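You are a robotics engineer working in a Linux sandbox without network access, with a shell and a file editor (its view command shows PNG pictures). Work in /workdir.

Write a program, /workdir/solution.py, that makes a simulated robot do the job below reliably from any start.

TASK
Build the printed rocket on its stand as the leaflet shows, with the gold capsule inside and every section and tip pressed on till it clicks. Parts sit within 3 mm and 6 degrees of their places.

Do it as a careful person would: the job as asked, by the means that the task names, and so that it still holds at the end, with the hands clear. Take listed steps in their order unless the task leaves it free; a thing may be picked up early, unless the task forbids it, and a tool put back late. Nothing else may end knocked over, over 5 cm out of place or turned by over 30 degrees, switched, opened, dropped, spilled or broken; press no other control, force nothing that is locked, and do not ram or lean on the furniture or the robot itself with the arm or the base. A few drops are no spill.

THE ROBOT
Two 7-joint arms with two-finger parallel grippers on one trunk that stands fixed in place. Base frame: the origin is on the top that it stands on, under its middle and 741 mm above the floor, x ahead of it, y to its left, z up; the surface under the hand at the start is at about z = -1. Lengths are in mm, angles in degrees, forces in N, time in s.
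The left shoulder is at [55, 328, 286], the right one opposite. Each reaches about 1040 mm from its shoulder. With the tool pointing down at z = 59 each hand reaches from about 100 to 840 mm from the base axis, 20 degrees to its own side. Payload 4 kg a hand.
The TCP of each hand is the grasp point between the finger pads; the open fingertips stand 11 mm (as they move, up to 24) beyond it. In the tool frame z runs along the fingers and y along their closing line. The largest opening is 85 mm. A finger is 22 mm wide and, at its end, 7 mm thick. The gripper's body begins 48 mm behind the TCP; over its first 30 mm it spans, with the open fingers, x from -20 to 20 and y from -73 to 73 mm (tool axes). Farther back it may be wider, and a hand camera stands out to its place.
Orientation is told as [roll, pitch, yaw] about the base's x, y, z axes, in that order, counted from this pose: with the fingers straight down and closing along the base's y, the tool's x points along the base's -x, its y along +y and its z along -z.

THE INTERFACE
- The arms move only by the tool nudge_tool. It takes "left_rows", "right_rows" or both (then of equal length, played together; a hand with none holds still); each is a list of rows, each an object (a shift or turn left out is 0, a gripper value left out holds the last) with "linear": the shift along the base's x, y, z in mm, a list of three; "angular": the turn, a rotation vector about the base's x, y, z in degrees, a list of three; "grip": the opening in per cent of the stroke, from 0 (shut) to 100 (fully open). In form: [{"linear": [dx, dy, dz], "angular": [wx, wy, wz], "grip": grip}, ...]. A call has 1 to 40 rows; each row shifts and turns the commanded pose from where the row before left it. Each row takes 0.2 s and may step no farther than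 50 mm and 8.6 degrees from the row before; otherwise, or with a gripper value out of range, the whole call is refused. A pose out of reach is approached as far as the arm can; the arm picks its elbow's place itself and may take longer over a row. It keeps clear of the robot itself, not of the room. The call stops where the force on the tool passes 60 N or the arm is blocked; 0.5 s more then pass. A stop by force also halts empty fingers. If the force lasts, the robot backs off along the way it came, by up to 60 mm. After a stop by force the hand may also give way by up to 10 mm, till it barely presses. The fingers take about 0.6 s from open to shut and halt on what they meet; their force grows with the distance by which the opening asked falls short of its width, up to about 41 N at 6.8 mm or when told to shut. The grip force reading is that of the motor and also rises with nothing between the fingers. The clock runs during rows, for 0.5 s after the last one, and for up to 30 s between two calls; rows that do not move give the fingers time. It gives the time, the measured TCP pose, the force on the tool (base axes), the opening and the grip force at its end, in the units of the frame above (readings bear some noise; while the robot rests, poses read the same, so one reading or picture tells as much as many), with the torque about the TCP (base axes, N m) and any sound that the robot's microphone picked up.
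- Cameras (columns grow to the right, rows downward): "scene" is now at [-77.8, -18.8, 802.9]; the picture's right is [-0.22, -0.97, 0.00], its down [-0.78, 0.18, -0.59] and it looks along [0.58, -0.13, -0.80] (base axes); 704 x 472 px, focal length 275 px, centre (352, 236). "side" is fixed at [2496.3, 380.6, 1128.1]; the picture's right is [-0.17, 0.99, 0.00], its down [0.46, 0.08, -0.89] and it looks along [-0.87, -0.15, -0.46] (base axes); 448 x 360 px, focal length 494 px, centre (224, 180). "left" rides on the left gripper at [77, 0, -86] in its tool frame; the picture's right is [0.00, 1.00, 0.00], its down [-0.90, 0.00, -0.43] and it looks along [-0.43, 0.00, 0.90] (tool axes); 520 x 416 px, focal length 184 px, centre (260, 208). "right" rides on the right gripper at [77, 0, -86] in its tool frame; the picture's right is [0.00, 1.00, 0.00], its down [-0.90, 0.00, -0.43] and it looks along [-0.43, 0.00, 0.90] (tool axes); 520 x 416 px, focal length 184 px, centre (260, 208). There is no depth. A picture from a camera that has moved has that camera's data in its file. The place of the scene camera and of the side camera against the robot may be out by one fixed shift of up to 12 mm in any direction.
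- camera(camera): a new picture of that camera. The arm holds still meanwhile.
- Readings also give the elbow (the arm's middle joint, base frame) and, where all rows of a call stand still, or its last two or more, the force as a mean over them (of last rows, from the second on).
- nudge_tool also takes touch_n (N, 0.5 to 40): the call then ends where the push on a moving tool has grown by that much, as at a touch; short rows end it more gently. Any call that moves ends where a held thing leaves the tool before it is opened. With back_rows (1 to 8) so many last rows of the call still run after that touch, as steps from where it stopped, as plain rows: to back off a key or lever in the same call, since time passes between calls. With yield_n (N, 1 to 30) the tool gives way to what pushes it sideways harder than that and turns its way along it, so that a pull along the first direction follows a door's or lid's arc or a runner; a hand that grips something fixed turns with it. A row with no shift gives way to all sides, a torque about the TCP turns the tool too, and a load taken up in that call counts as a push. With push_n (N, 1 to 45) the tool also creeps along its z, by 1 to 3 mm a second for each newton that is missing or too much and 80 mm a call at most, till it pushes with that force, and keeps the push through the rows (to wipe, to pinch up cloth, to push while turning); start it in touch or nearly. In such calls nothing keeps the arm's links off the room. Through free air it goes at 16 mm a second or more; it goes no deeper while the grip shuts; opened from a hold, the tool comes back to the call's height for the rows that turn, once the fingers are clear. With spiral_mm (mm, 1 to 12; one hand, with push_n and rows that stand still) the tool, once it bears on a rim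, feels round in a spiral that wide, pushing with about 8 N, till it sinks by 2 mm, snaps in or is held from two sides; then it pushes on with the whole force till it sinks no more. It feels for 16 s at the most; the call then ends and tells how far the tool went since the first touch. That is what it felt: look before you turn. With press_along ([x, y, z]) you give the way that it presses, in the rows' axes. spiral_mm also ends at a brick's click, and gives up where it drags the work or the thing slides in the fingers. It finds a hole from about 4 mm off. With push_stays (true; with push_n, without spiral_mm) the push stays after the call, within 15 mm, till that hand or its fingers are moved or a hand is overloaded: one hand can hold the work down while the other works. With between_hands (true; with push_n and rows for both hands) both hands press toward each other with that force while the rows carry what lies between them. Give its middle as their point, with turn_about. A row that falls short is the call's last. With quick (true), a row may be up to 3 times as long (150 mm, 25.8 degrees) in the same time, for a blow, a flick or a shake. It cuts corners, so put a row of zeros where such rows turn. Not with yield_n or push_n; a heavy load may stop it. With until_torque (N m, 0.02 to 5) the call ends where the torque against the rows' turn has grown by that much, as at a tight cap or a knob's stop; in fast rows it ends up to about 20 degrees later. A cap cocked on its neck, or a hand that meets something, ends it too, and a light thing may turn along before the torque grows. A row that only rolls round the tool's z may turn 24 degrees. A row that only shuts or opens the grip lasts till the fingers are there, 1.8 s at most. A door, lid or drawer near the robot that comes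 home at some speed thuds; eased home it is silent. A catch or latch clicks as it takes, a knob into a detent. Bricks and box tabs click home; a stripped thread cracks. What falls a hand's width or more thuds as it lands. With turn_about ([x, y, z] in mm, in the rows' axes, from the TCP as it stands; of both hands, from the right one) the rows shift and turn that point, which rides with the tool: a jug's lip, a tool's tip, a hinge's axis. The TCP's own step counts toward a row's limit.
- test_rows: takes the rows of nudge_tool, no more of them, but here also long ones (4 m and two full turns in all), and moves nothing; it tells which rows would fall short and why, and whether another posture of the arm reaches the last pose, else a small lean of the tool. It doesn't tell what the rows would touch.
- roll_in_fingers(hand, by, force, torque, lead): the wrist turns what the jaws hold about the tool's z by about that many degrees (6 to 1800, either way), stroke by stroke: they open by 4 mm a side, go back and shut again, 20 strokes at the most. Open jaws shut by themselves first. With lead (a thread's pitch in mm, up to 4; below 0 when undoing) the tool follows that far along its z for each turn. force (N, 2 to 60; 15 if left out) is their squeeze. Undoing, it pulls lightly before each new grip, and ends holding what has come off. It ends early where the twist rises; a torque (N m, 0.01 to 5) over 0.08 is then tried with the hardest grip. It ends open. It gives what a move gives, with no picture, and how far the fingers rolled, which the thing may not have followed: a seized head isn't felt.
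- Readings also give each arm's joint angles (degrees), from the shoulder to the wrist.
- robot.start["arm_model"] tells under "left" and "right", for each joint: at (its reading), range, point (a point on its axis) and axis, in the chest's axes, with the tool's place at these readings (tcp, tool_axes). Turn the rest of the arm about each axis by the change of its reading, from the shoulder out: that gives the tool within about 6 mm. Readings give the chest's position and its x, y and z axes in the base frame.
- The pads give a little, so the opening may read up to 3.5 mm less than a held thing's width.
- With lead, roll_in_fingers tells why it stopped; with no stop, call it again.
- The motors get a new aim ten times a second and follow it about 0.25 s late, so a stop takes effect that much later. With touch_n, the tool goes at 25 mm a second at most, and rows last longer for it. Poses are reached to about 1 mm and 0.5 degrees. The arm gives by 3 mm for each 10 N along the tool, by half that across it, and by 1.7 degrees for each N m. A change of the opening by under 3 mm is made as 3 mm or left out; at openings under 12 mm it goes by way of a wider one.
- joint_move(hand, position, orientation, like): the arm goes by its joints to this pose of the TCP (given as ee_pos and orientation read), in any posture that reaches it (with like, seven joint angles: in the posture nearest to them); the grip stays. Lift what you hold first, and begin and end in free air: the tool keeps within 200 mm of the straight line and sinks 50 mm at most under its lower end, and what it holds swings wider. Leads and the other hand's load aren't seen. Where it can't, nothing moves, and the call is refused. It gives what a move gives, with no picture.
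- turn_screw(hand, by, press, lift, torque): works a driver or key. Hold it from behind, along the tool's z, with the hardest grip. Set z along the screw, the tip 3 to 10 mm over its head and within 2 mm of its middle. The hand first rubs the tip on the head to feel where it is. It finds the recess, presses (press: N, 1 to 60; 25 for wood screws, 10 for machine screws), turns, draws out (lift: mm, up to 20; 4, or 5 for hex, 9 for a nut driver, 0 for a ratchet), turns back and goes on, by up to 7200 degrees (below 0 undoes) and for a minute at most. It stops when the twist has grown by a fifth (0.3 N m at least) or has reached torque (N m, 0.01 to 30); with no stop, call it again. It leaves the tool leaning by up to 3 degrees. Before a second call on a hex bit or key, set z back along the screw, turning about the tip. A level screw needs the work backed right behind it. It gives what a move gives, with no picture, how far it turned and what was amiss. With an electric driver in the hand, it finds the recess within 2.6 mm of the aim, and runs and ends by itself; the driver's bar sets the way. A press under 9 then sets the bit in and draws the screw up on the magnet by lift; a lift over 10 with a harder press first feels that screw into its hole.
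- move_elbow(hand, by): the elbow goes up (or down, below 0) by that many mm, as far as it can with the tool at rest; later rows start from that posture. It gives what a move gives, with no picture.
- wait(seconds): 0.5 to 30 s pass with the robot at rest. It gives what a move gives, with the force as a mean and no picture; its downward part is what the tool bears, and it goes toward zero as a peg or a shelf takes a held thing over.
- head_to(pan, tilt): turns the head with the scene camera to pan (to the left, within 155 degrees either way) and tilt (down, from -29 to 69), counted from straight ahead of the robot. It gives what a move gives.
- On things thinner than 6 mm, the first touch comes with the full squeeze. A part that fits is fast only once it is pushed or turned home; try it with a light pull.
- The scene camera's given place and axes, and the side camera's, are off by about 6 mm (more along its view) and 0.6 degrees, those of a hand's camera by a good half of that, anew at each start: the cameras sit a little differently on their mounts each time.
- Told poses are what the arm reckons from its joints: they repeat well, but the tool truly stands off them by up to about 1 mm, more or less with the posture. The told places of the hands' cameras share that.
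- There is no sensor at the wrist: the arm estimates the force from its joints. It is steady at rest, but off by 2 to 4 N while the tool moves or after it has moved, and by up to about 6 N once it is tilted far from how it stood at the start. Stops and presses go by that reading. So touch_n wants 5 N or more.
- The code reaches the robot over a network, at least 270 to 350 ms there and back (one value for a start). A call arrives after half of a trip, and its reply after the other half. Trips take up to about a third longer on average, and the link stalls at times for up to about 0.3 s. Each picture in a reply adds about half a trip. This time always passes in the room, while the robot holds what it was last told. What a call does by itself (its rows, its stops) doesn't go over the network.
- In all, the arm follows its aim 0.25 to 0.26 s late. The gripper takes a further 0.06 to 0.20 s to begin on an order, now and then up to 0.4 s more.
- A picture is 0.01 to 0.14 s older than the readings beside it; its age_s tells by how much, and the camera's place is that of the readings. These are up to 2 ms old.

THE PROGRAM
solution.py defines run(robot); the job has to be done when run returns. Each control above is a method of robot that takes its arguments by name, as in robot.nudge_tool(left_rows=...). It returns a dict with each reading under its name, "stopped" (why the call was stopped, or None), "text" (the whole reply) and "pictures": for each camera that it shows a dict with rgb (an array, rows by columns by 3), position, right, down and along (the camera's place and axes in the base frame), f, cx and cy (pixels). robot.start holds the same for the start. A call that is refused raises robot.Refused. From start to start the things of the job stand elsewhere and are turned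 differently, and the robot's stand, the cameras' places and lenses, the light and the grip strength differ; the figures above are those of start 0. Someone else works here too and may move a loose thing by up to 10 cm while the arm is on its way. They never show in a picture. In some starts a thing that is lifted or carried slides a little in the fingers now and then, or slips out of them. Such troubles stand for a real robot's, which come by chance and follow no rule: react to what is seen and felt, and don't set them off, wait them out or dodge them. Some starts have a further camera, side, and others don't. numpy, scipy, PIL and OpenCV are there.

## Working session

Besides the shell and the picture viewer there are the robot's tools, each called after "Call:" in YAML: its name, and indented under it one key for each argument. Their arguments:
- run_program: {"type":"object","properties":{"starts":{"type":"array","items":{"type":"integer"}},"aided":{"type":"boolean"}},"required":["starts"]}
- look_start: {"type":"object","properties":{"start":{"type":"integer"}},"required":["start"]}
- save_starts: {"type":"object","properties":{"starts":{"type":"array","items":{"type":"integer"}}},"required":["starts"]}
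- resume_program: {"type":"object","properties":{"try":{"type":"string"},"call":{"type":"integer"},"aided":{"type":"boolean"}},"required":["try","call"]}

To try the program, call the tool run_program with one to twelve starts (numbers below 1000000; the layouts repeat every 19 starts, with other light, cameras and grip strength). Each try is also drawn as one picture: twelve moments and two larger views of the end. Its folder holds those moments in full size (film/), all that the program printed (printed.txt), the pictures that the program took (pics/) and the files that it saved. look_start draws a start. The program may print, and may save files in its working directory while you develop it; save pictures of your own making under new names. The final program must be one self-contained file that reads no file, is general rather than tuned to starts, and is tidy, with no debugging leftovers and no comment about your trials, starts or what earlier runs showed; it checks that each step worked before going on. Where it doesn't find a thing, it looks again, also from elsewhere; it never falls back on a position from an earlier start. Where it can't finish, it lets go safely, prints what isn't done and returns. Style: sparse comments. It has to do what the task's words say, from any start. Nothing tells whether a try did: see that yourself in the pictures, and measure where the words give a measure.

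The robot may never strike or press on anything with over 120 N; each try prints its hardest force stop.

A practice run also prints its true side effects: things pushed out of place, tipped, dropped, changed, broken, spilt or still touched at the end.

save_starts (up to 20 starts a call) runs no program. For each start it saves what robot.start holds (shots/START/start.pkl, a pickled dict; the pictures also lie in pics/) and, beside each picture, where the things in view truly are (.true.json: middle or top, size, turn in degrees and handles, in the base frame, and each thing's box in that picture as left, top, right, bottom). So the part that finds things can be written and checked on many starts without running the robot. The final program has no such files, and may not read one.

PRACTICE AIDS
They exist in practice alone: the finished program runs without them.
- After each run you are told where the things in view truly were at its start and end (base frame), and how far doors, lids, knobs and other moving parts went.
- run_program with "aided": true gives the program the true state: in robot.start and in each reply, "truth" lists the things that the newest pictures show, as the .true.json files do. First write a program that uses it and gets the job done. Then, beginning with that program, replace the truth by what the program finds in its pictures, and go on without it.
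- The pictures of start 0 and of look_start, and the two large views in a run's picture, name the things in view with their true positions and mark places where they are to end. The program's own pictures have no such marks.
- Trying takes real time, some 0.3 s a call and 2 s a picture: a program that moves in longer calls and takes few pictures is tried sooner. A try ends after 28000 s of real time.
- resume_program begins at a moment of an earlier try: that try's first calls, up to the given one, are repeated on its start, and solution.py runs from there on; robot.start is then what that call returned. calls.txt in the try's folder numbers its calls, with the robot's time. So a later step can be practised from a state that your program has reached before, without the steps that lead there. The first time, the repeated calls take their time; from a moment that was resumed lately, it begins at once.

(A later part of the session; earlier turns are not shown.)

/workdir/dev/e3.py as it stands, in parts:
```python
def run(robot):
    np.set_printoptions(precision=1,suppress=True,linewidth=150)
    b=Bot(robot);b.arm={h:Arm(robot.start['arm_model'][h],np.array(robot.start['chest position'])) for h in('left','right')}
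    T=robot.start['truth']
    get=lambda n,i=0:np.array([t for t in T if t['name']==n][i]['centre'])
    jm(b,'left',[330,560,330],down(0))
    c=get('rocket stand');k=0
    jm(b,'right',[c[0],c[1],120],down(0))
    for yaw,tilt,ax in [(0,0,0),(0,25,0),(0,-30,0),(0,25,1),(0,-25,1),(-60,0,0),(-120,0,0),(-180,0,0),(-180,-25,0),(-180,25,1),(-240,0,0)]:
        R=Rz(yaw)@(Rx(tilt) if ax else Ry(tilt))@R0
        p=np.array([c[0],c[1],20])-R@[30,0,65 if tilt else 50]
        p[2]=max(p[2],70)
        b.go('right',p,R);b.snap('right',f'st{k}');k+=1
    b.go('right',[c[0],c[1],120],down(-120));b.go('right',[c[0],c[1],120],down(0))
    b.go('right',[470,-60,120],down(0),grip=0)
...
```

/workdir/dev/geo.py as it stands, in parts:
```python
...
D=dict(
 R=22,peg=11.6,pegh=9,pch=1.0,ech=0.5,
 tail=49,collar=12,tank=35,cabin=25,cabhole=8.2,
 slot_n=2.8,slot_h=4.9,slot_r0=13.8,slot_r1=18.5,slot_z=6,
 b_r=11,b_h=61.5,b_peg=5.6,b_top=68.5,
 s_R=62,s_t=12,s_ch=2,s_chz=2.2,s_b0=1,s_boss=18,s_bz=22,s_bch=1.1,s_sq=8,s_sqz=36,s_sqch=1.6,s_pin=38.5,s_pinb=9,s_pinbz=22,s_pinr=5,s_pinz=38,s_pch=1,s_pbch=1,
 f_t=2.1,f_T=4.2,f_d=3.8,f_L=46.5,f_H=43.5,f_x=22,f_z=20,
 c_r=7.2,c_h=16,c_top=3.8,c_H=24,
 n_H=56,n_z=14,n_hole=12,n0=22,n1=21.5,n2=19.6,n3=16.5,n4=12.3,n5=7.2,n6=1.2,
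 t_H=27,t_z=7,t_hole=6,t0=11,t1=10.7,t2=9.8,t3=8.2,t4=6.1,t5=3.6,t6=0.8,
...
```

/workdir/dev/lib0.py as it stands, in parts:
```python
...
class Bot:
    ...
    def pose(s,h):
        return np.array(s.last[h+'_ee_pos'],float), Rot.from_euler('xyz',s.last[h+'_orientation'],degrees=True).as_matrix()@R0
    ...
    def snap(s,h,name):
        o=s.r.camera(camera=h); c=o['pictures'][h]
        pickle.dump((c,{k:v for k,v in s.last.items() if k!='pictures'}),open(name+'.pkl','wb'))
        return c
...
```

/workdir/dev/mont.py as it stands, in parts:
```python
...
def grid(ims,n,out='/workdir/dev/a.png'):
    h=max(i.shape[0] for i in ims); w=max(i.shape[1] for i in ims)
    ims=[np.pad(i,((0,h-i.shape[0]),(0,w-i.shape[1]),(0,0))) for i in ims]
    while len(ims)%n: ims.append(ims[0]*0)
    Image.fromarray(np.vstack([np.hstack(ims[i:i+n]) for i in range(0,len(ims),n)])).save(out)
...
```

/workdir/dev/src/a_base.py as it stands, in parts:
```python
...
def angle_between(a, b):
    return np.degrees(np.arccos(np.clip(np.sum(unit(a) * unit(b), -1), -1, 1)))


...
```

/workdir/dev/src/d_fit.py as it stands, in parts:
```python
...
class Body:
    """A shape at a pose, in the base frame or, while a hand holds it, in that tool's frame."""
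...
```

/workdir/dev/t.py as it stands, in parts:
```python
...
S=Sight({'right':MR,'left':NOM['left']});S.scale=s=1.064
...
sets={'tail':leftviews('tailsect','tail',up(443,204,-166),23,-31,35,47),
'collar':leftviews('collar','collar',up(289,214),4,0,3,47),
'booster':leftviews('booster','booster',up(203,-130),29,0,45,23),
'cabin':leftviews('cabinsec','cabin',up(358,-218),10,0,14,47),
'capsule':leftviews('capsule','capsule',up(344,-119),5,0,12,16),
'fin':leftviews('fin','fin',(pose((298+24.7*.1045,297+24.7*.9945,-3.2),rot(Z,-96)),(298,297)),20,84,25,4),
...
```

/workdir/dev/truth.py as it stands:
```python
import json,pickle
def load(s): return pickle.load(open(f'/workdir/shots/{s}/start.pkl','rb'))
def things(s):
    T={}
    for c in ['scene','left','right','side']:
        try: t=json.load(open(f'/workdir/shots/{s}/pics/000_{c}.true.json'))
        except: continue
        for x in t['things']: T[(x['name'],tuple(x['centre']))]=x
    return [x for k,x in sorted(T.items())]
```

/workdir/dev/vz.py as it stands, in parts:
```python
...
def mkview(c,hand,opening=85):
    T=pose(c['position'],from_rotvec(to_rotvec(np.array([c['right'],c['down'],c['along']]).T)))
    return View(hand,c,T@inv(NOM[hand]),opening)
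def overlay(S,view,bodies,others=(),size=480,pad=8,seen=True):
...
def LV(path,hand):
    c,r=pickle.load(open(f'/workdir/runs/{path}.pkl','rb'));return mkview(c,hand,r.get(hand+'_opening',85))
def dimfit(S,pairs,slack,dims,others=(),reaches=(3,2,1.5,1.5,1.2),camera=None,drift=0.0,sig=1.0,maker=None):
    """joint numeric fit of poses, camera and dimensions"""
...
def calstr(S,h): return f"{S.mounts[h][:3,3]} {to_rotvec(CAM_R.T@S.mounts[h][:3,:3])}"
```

View /workdir/dev/a.png

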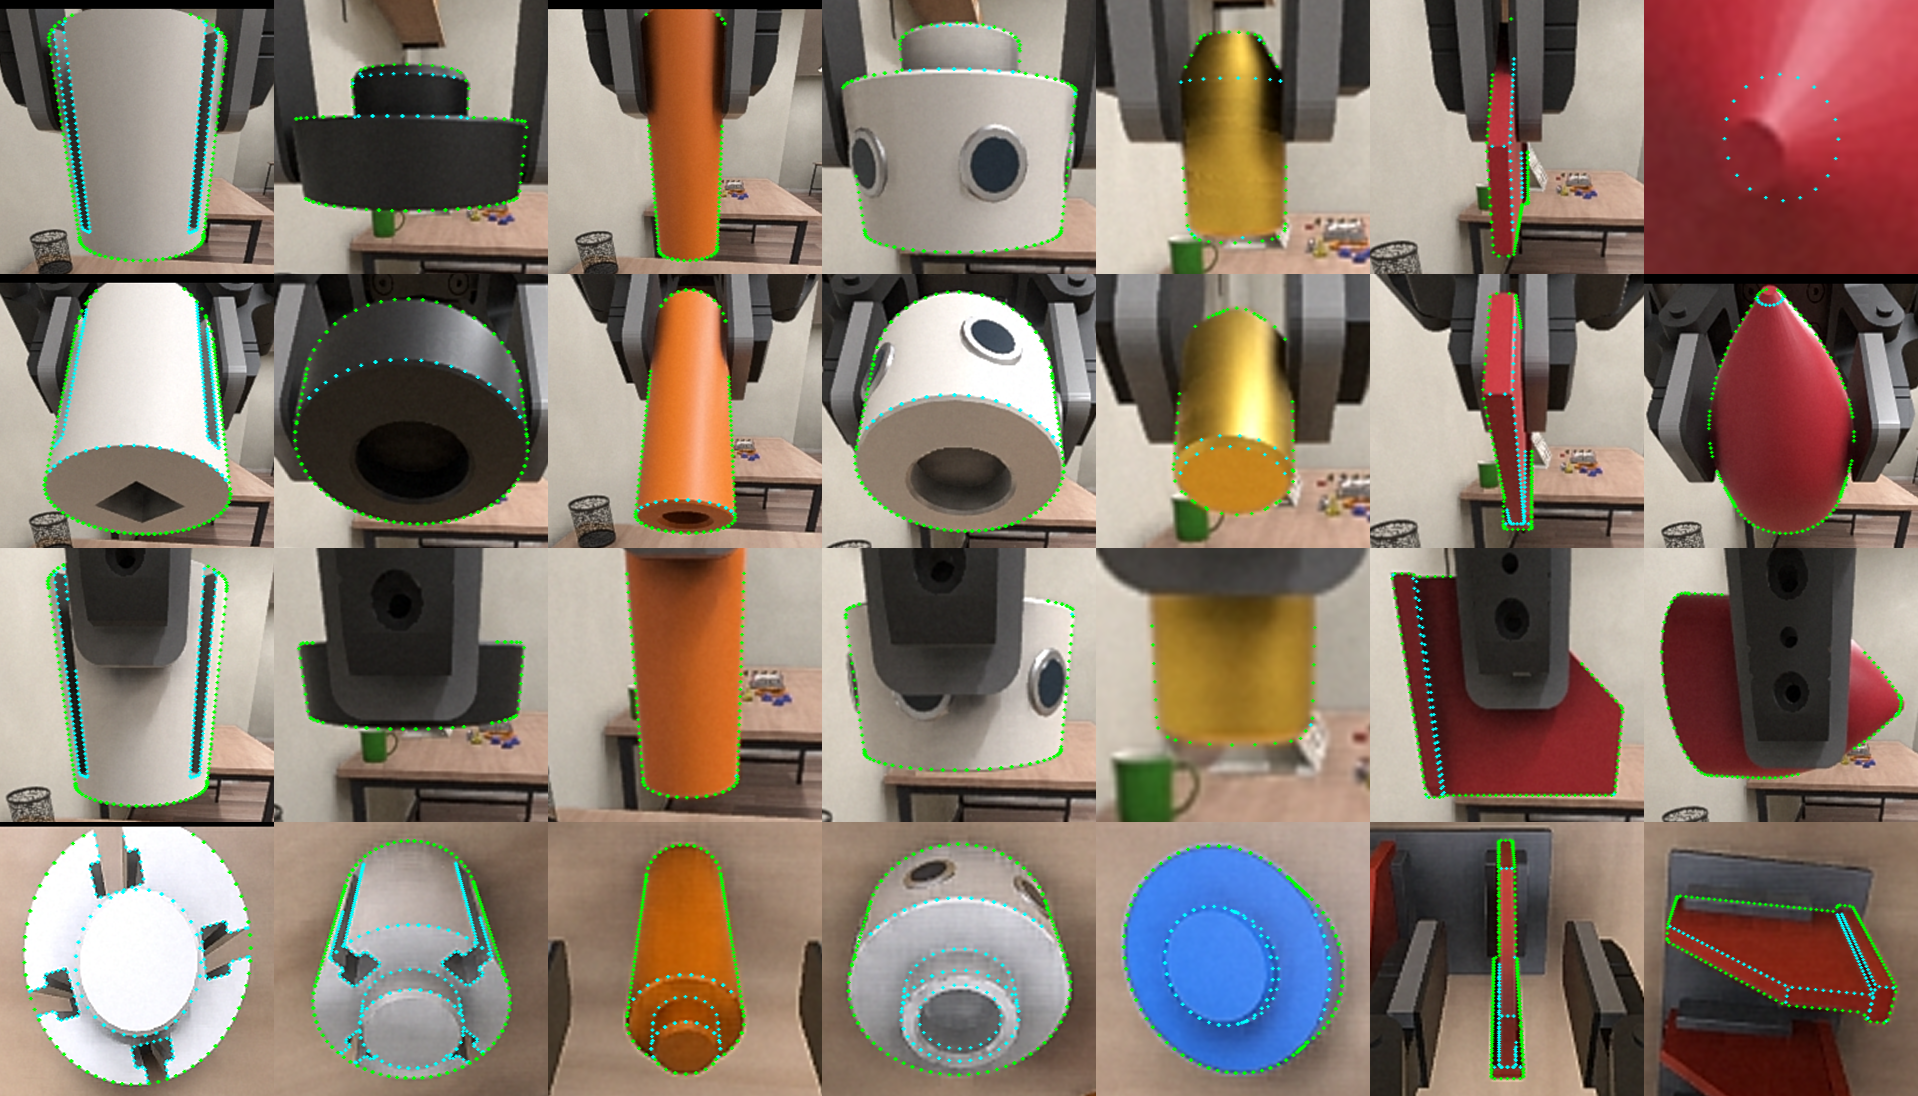

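```bash
cd /workdir/dev; python3 - <<'E'
s=open('geo.py').read()
s=s.replace("R=22,peg=11.6,pegh=9,pch=1.0,ech=0.5,","R=22,peg=11,pegh=8,pch=1.2,ech=0.7,").replace("tail=49,collar=12,tank=35,cabin=25,cabhole=8.2,","tail=50,collar=13,tank=36,cabin=26,cabhole=7.7,")
s=s.replace("slot_n=2.8,slot_h=4.9,slot_r0=13.8,slot_r1=18.5,slot_z=6,","slot_n=2.3,slot_h=4.3,slot_r0=13.2,slot_r1=17.8,slot_z=6,").replace("b_r=11,b_h=61.5,b_peg=5.6,b_top=68.5,","b_r=11,b_h=62,b_peg=6,b_top=68.5,")
s=s.replace("f_t=2.1,f_T=4.2,f_d=3.8,f_L=46.5,f_H=43.5,f_x=22,f_z=20,","f_t=2,f_T=4,f_d=4,f_L=46.5,f_H=43.5,f_x=20.5,f_z=20,").replace("c_r=7.2,c_h=16,","c_r=7.15,c_h=19,")
s=s.replace("n_H=56,n_z=14,n_hole=12,n0=22,n1=21.5,n2=19.6,n3=16.5,n4=12.3,n5=7.2,n6=1.2,","n_H=55.7,n_z=14,n_hole=12,n0=22,n1=21.6,n2=20.0,n3=17.2,n4=13.0,n5=7.5,n6=1.0,")
open('geo.py','w').write(s)
E
cat t2.py > t.py; cat >> t.py <<'E'
P=[(v,b) for v,b,g in sets['nose']];sl={b:[2,2,2,1,1,1] for v,b in P};S.fit(P,sl,reaches=(10,8,6,4,3));dimfit(S,P,sl,['n1','n2','n3','n4','n5','n6','n_hole'],reaches=(4,3,2,2,1.5,1.5))
V=[LV(f'005_start15/tip{k}','left') for k in range(5)]
R=rot(Z,69-90)@rot(Y,114)
for yw in (-90,90,0,180):
    R=rot(Z,69+yw)@rot(Y,114);b=Body('tip',pose(np.array([405,393,2.])-R[:,2]*14.3,R));S.fit([(v,b) for v in V],{b:[2,2,2,3,3,3]},reaches=(8,6,4,3,2));print(yw,b.score)
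    if yw==-90 or b.score>best.score: best=b
b=best
dimfit(S,[(v,b) for v in V],{b:[2,2,2,3,3,3]},['t_H','t1','t2','t3','t4','t5','t6','t_hole'],reaches=(3,2,2,1.5,1.5),camera=[2,2,2,.3,.3,.3],drift=.15);print(b.p,b.axis,angle_between(b.axis,Z),calstr(S,'left'))
o=[overlay(S,v,[b],size=384) for v in V]
c=L('../runs/005_start15/open.pkl');A=cv2.resize((255*(c['rgb'][216:,:270]/255)**.6).astype(np.uint8),None,fx=4,fy=4,interpolation=cv2.INTER_CUBIC)
c=L('../runs/004_start15/gripw100.pkl');B=cv2.resize((255*(c['rgb'][:200,80:290]/255)**.6).astype(np.uint8),None,fx=4,fy=4,interpolation=cv2.INTER_CUBIC)
Image=__import__('PIL.Image').Image;Image.fromarray(np.vstack([np.hstack(o),np.hstack([A,B])])).save('a.png')
E
python3 t.py
```

```text
[ 74.61   3.98 -84.21] [ 1.13 -0.1  -0.44]
n1=21.68(±0.12) n2=20.13(±0.12) n3=17.23(±0.14) n4=13.18(±0.16) n5=7.76(±0.21) n6=1.16(±0.24) n_hole=12.00(±1.00) swell 0.01 mad 0.14
-90 0.16009033170869186
90 0.15095224748062508
0 0.15110722657487852
180 0.1865766509810846
t_H=26.09(±0.58) t1=10.67(±0.26) t2=9.71(±0.26) t3=8.55(±0.25) t4=6.45(±0.37) t5=3.04(±0.58) t6=-0.44(±0.67) t_hole=4.37(±0.39) swell -0.01 mad 0.71
[411.88 401.71   6.29] [-0.57 -0.8  -0.2 ] 101.39190041165038 [ 73.91   3.65 -83.02] [ 1.39 -0.22 -0.27]
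```

View /workdir/dev/a.png

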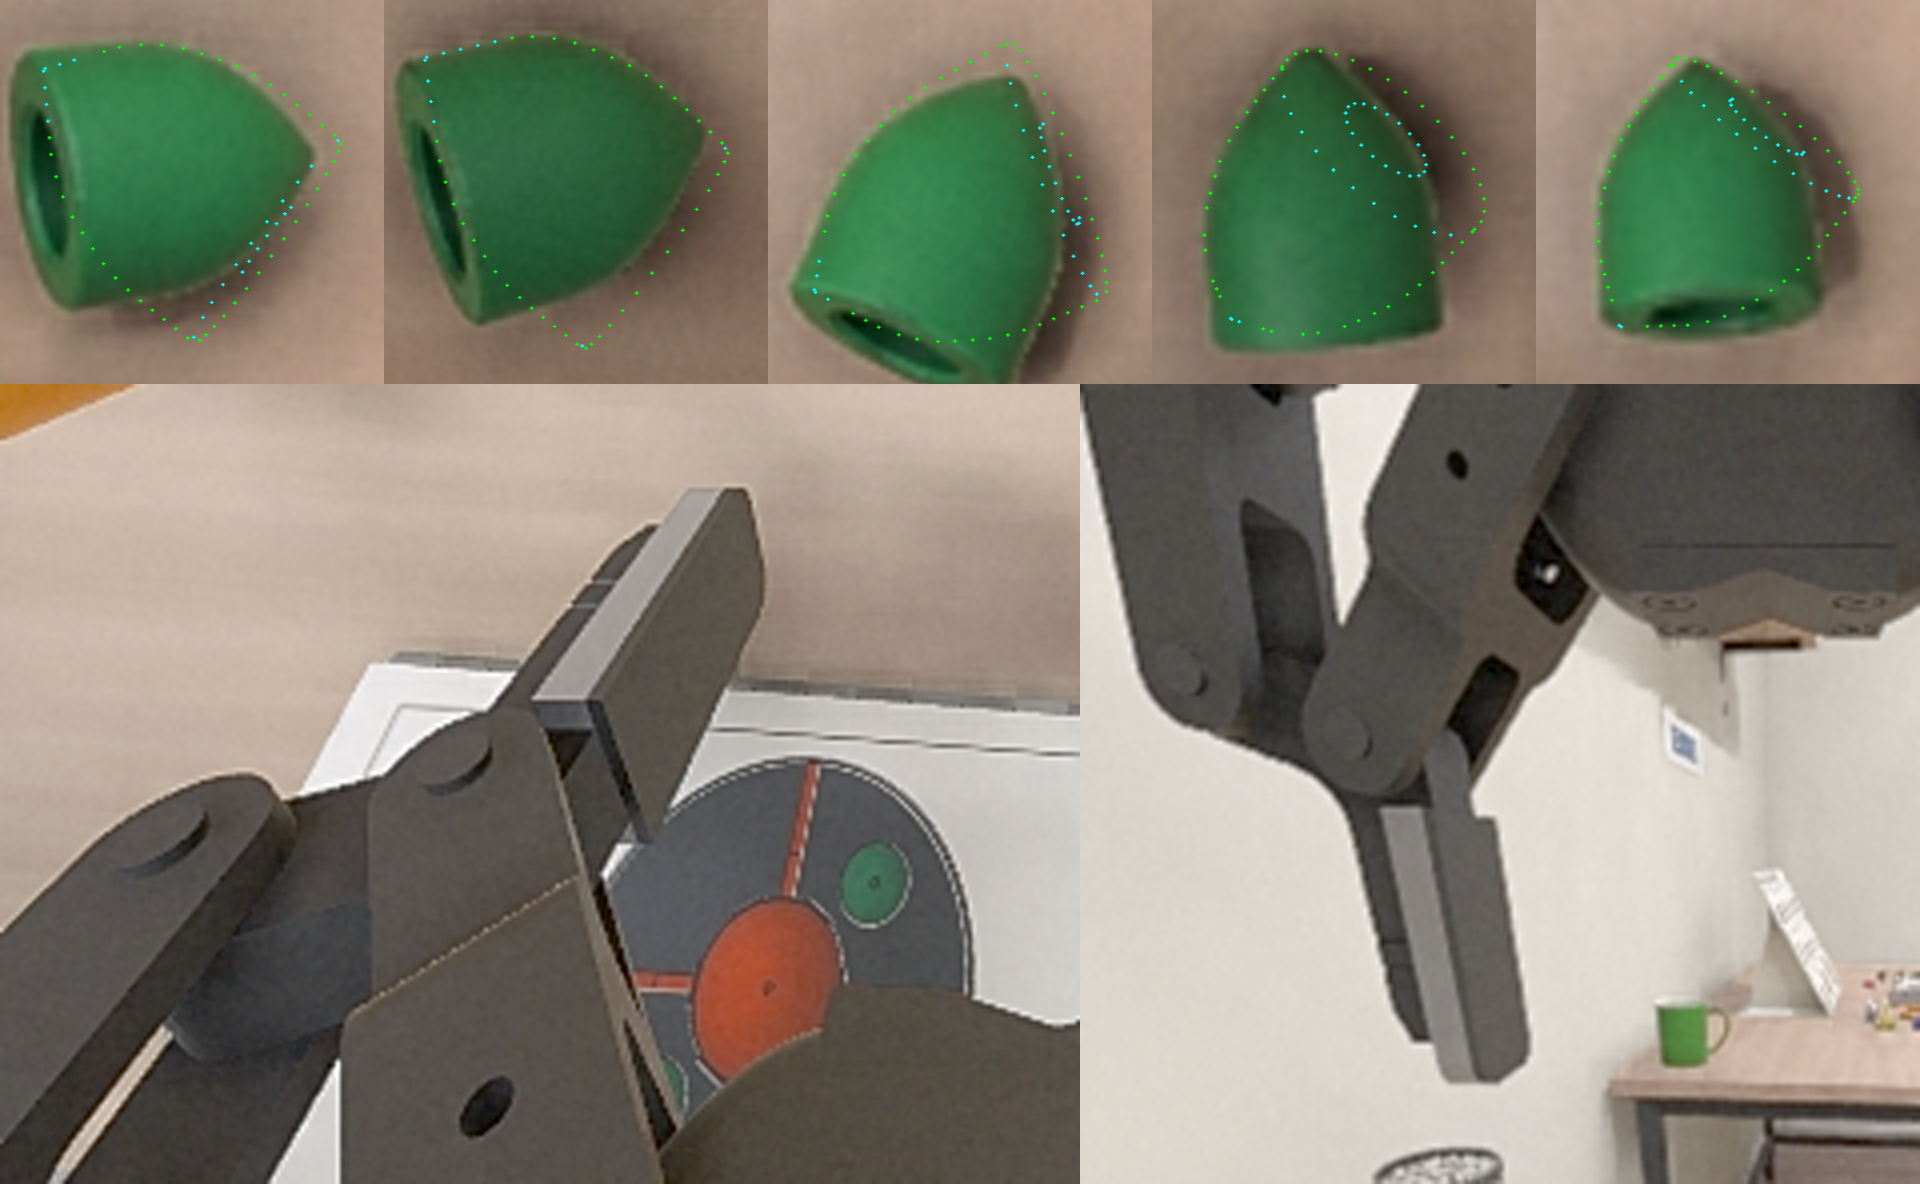

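```bash
cd /workdir/dev; cat t2.py > t.py; cat >> t.py <<'E'
V=[LV(f'005_start15/tip{k}','left') for k in range(5)]
R=rot(Z,97)@rot(Y,114);b=Body('tip',pose(np.array([405,393,2.])-R[:,2]*14.3,R));S.fit([(v,b) for v in V],{b:[2,2,2,3,3,3]},reaches=(8,6,4,3,2),camera=[2,2,2,.3,.3,.3]);print(b.score)
dimfit(S,[(v,b) for v in V],{b:[2,2,2,3,3,3]},['t_H','t1','t2','t3','t4','t5','t_hole'],reaches=(3,2,2,1.5,1.5),camera=[2,2,2,.3,.3,.3],drift=.15);print(b.p,b.axis,angle_between(b.axis,Z),calstr(S,'left'))
from truth import *
ims=[]
for st in range(19):
    c=load(st)['pictures']['scene'];T=things(st);z=[t for t in T if t['name']=='rocket stand'][0]['foot_top_z'][0]
    gx,gy=np.meshgrid(np.arange(1300,-200,-4.),np.arange(760,-760,-4.),indexing='ij');P=np.stack([gx,gy,0*gx+z],-1)-c['position']
    d=P@c['along'];im=cv2.remap(c['rgb'],(c['cx']+c['f']*(P@c['right'])/d).astype('f'),(c['cy']+c['f']*(P@c['down'])/d).astype('f'),cv2.INTER_LINEAR)
    im[25::50,::3]=0;im[::3,40::50]=0;im[325,:]=(255,0,0);im[:,190]=(255,0,0);cv2.putText(im,str(st),(5,25),0,.9,(0,0,255),2);ims.append(im)
grid(ims,5)
E
python3 t.py
```

```text
[ 74.61   3.98 -84.21] [ 1.13 -0.1  -0.44]
0.564085028920681
t_H=27.49(±0.26) t1=10.90(±0.16) t2=10.41(±0.16) t3=9.10(±0.18) t4=7.03(±0.18) t5=4.25(±0.27) t_hole=6.97(±0.21) swell -0.05 mad 0.18
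[406.44 380.28   7.02] [-0.08  0.91 -0.4 ] 113.40251475383715 [ 76.91   3.28 -84.  ] [-0.22 -0.02 -0.13]
```

View /workdir/dev/a.png

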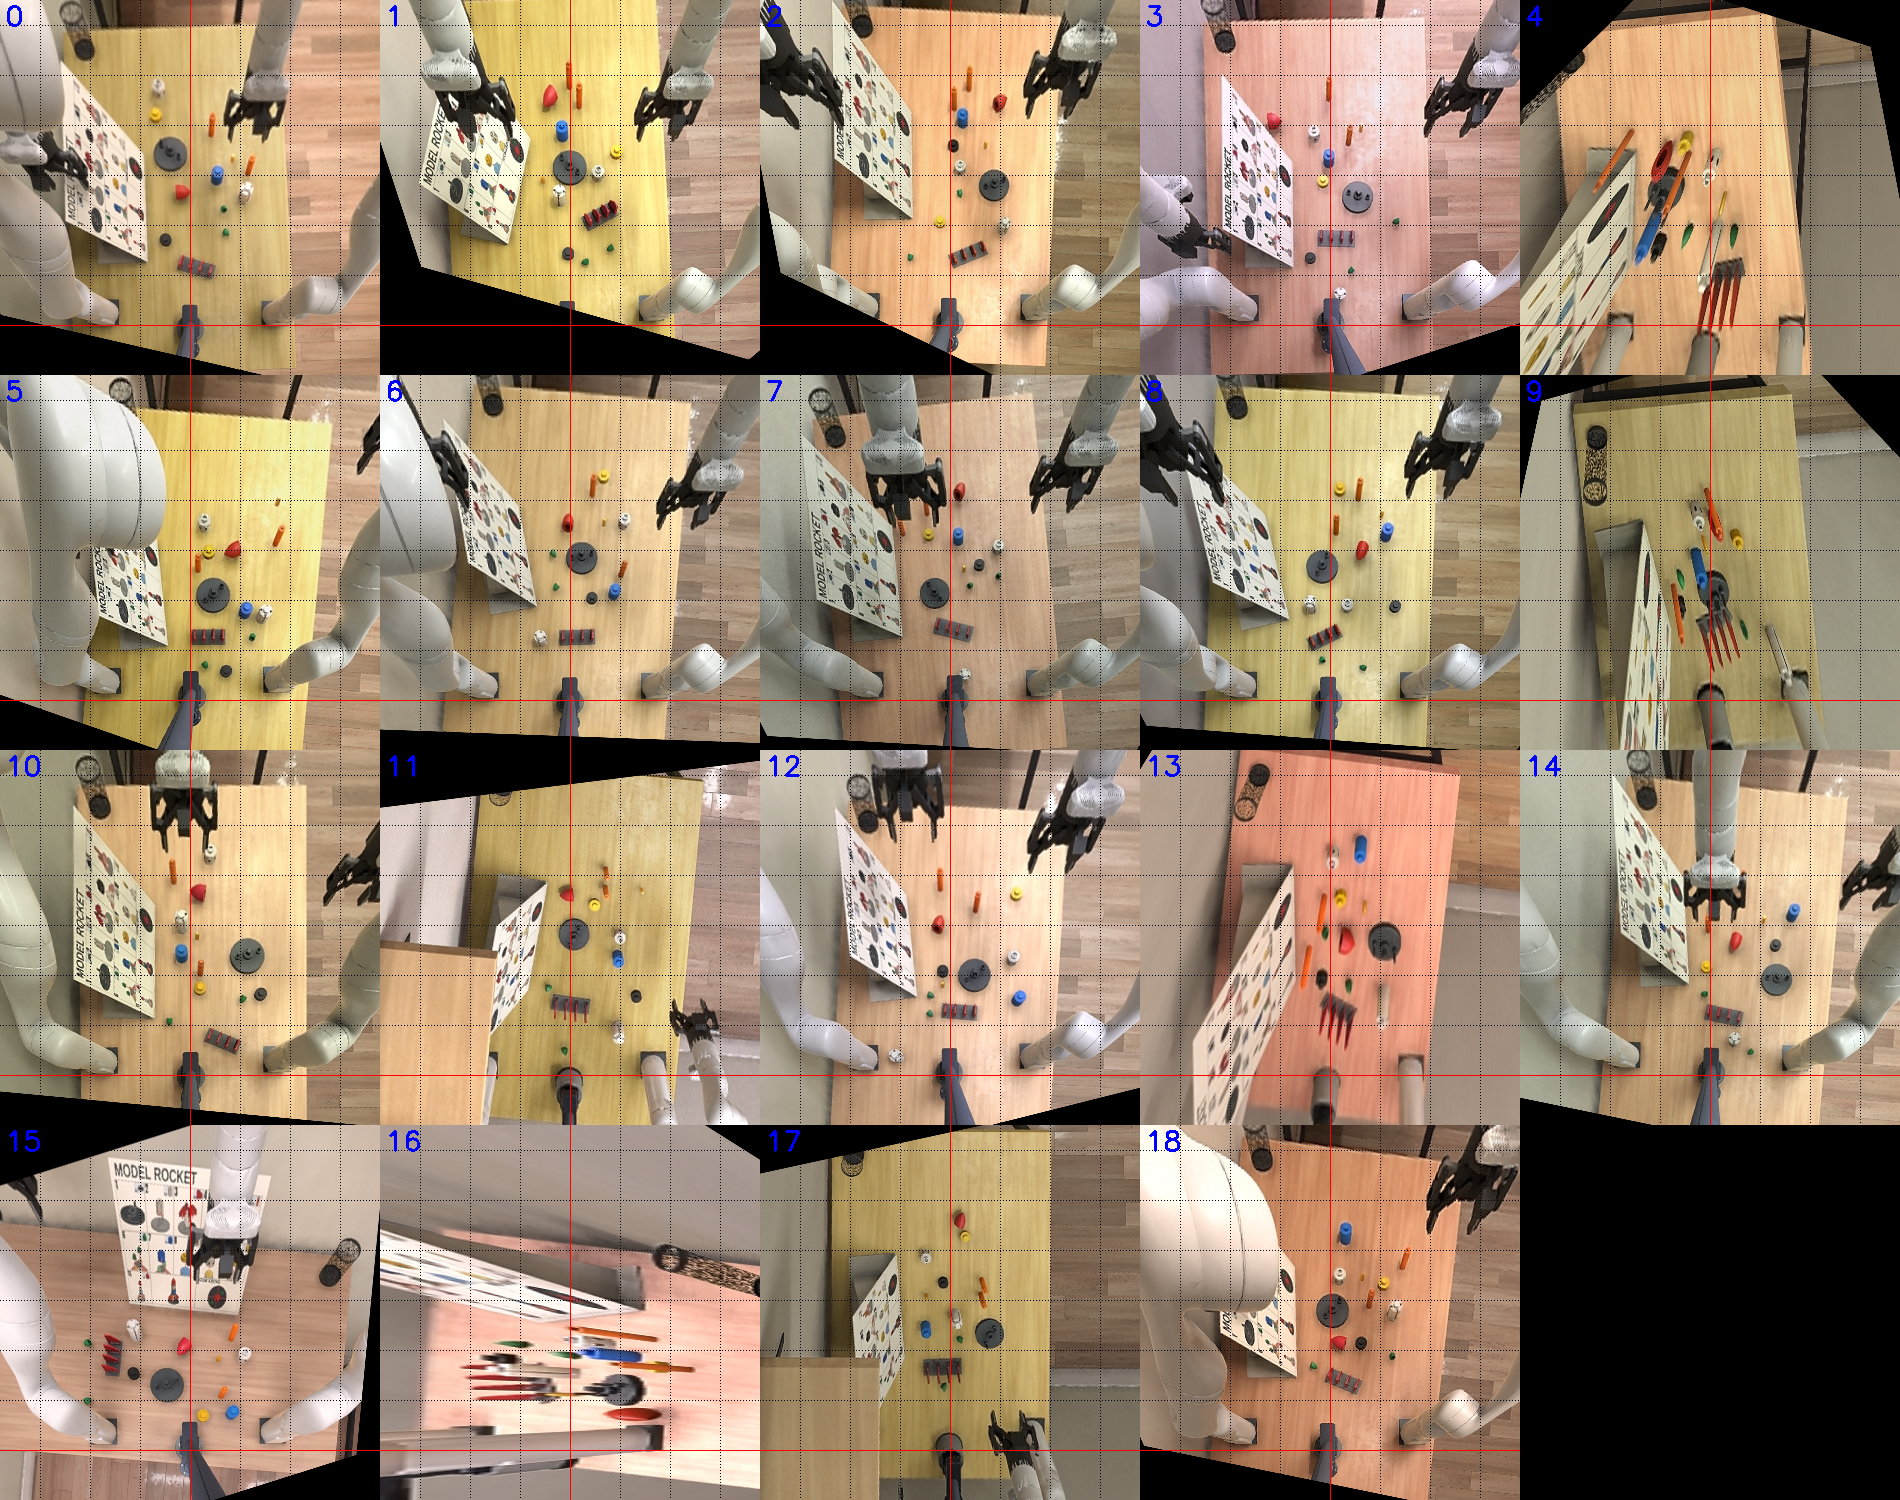

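```bash
cd /workdir; ls; ls dev dev/src; wc -l dev/src/* dev/*.py; cat dev/src/a_base.py dev/src/b_shape.py
```

```text
dev
pics
runs
shots
solution.py
start0
dev:
a.png
e1.py
e2.py
e3.py
geo.py
k0.py
kin0.py
lib0.py
m0.png
m1.png
m2.png
mont.py
montage.py
src
t.py
t2.py
truth.py
vz.py

dev/src:
a_base.py
b_shape.py
d_fit.py
   76 dev/src/a_base.py
   80 dev/src/b_shape.py
  180 dev/src/d_fit.py
   18 dev/e1.py
   47 dev/e2.py
   35 dev/e3.py
   50 dev/geo.py
   14 dev/k0.py
   42 dev/kin0.py
   45 dev/lib0.py
   16 dev/mont.py
    9 dev/montage.py
   35 dev/t.py
   24 dev/t2.py
    9 dev/truth.py
   63 dev/vz.py
  743 total
"""Builds the model rocket on its stand. Lengths are in mm, angles in degrees, forces in N."""
import warnings

import cv2
import numpy as np
from scipy import ndimage
from scipy.spatial import ConvexHull, cKDTree
from scipy.spatial.transform import Rotation

warnings.filterwarnings("ignore", message="Gimbal lock")

X, Y, Z = np.eye(3)
HANDS = ("right", "left")
TOOL_DOWN = np.diag([-1.0, 1.0, -1.0])


class Failed(Exception):
    """A step that could not be done."""


def unit(v):
    v = np.asarray(v, float)
    return v / np.maximum(np.linalg.norm(v, axis=-1, keepdims=True), 1e-12)


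def norm(v):
    return np.linalg.norm(v, axis=-1)


def wrap(angle, period=360.0):
    return (angle + period / 2) % period - period / 2


def rot(axis, degrees):
    x, y, z = axis
    k = np.array([[0, -z, y], [z, 0, -x], [-y, x, 0.0]])
    a = np.radians(degrees)[..., None, None]
    return np.eye(3) + np.sin(a) * k + (1 - np.cos(a)) * (k @ k)


def from_rotvec(v):
    return Rotation.from_rotvec(v, degrees=True).as_matrix()


def to_rotvec(R):
    return Rotation.from_matrix(R).as_rotvec(degrees=True)


def angle_between(a, b):
    return np.degrees(np.arccos(np.clip(np.sum(unit(a) * unit(b), -1), -1, 1)))


def heading(v):
    return np.degrees(np.arctan2(v[1], v[0]))


def pose(p=(0, 0, 0), R=np.eye(3)):
    T = np.eye(4)
    T[:3, :3], T[:3, 3] = R, p
    return T


def inv(T):
    return pose(-T[:3, :3].T @ T[:3, 3], T[:3, :3].T)


def apply(T, points):
    return np.asarray(points, float) @ T[:3, :3].T + T[:3, 3]


def shifted(T, d):
    return pose(T[:3, 3] + d, T[:3, :3])


def turned(axis, degrees):
    return pose(R=rot(axis, degrees))


# ---------------------------------------------------------------- shapes

def box(x, y, z):
    return [(a, b, c) for a in x for b in y for c in z]


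def segment(a, b, spacing=1.5):
    a, b = np.array(a, float), np.array(b, float)
    n = max(2, int(norm(b - a) / spacing + 0.37))
    t = np.linspace(0, 1, 2 * n + 1)[1::2, None]
    return a + t * (b - a), np.tile(unit(b - a), (n, 1))


def ring(r, z, x=0.0, y=0.0):
    a = np.linspace(0, 2 * np.pi, int(np.clip(3 * r + 0.37, 20, 120)), endpoint=False)
    c, s = np.cos(a), np.sin(a)
    return np.stack([x + r * c, y + r * s, z + 0 * a], 1), np.stack([-s, c, 0 * a], 1)


class Shape:
    """A union of lathed bodies (x, y, [(radius, height), ...]) and convex blocks, with further drawn edges."""

    def __init__(self, lathes=(), blocks=(), marks=()):
        self.lathes = [(np.array([x, y, 0.0]), np.array(p, float)) for x, y, p in lathes]
        self.hulls = [ConvexHull(np.array(b, float)) for b in blocks]
        edges, self.pieces, self.flanks = list(marks), [h.points for h in self.hulls], []
        for c, p in self.lathes:
            way = unit(np.diff(np.vstack([(0, p[0, 1]), p, (0, p[-1, 1])]), axis=0))
            edges += [ring(r, z, *c[:2]) for (r, z), a, b in zip(p, way, way[1:]) if a @ b < 0.9 and r > 2]
            steps = [i + 1 for i in range(len(p) - 1) if p[i, 1] == p[i + 1, 1]]
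            for part in np.split(p, steps):
                self.pieces.append(np.vstack([ring(1, 0)[0] * r + c + z * Z for r, z in part]))
                self.pieces[-1] = np.vstack([self.pieces[-1]] + [ring(r, z, *c[:2])[0] for r, z in part if r > 8])
                for a, b in zip(part, part[1:]):
                    if b[1] - a[1] > 1.6:
                        q, t = segment((a[0], 0, a[1]), (b[0], 0, b[1]))
                        self.flanks.append(np.column_stack([np.tile(c[:2], (len(q), 1)), q[:, ::2], t[:, 0] / t[:, 2]]))
        for h in self.hulls:
            for i, (tri, near) in enumerate(zip(h.simplices, h.neighbors)):
                edges += [segment(*h.points[np.delete(tri, k)]) for k, j in enumerate(near)
                          if j > i and h.equations[i, :3] @ h.equations[j, :3] < 0.95]
        self.points, self.tangents = (np.vstack(e) for e in zip(*edges))
        self.planes = [np.unique(h.equations.round(5), axis=0) for h in self.hulls]
        self.corners = np.vstack(self.pieces)
        self.low, self.high = self.corners.min(0), self.corners.max(0)
        self.middle, self.radius = (self.low + self.high) / 2, norm(self.high - self.low) / 2

    def edges(self, eye):
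        """Edge points and their tangents, with the outline of the round flanks as seen from eye."""
        points, tangents = [self.points], [self.tangents]
        if self.flanks:
            x, y, r, z, slope = np.vstack(self.flanks).T
            c = (r + slope * (eye[2] - z)) / np.maximum(np.hypot(eye[0] - x, eye[1] - y), 1e-6)
            for side in (1, -1):
                a = np.arctan2(eye[1] - y, eye[0] - x) + side * np.arccos(np.clip(c, -1, 1))
                points.append(np.stack([x + r * np.cos(a), y + r * np.sin(a), z], 1)[abs(c) < 1])
                tangents.append(unit(np.stack([slope * np.cos(a), slope * np.sin(a), 1 + 0 * a], 1))[abs(c) < 1])
        return np.vstack(points), np.vstack(tangents)

    def inside(self, q, depth):
        hit = np.zeros(len(q), bool)
        for c, p in self.lathes:
            r = np.minimum(*(np.interp(q[:, 2] + d, p[:, 1], p[:, 0], 0, 0) for d in (depth, -depth)))
            hit |= np.hypot(q[:, 0] - c[0], q[:, 1] - c[1]) < r - depth
        for e in self.planes:
            hit |= (q @ e[:, :3].T + e[:, 3]).max(1) < -depth
        return hit

    def hides(self, points, eye, depth=0.25):
        way = unit(eye - points)
        with np.errstate(divide="ignore", invalid="ignore"):
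            t = np.sort([(self.low + min(depth, 0) - points) / way, (self.high - min(depth, 0) - points) / way], 0)
        a, b = np.maximum(np.nanmax(t[0], 1), 0.8), np.minimum(np.nanmin(t[1], 1), norm(eye - points))
        hidden = a < b
        t = a[hidden, None] + (b - a)[hidden, None] * np.linspace(0, 1, 28) ** 1.6
        q = points[hidden, None] + way[hidden, None] * t[..., None]
        hidden[hidden] = self.inside(q.reshape(-1, 3), depth).reshape(t.shape).any(1)
        return hidden
```

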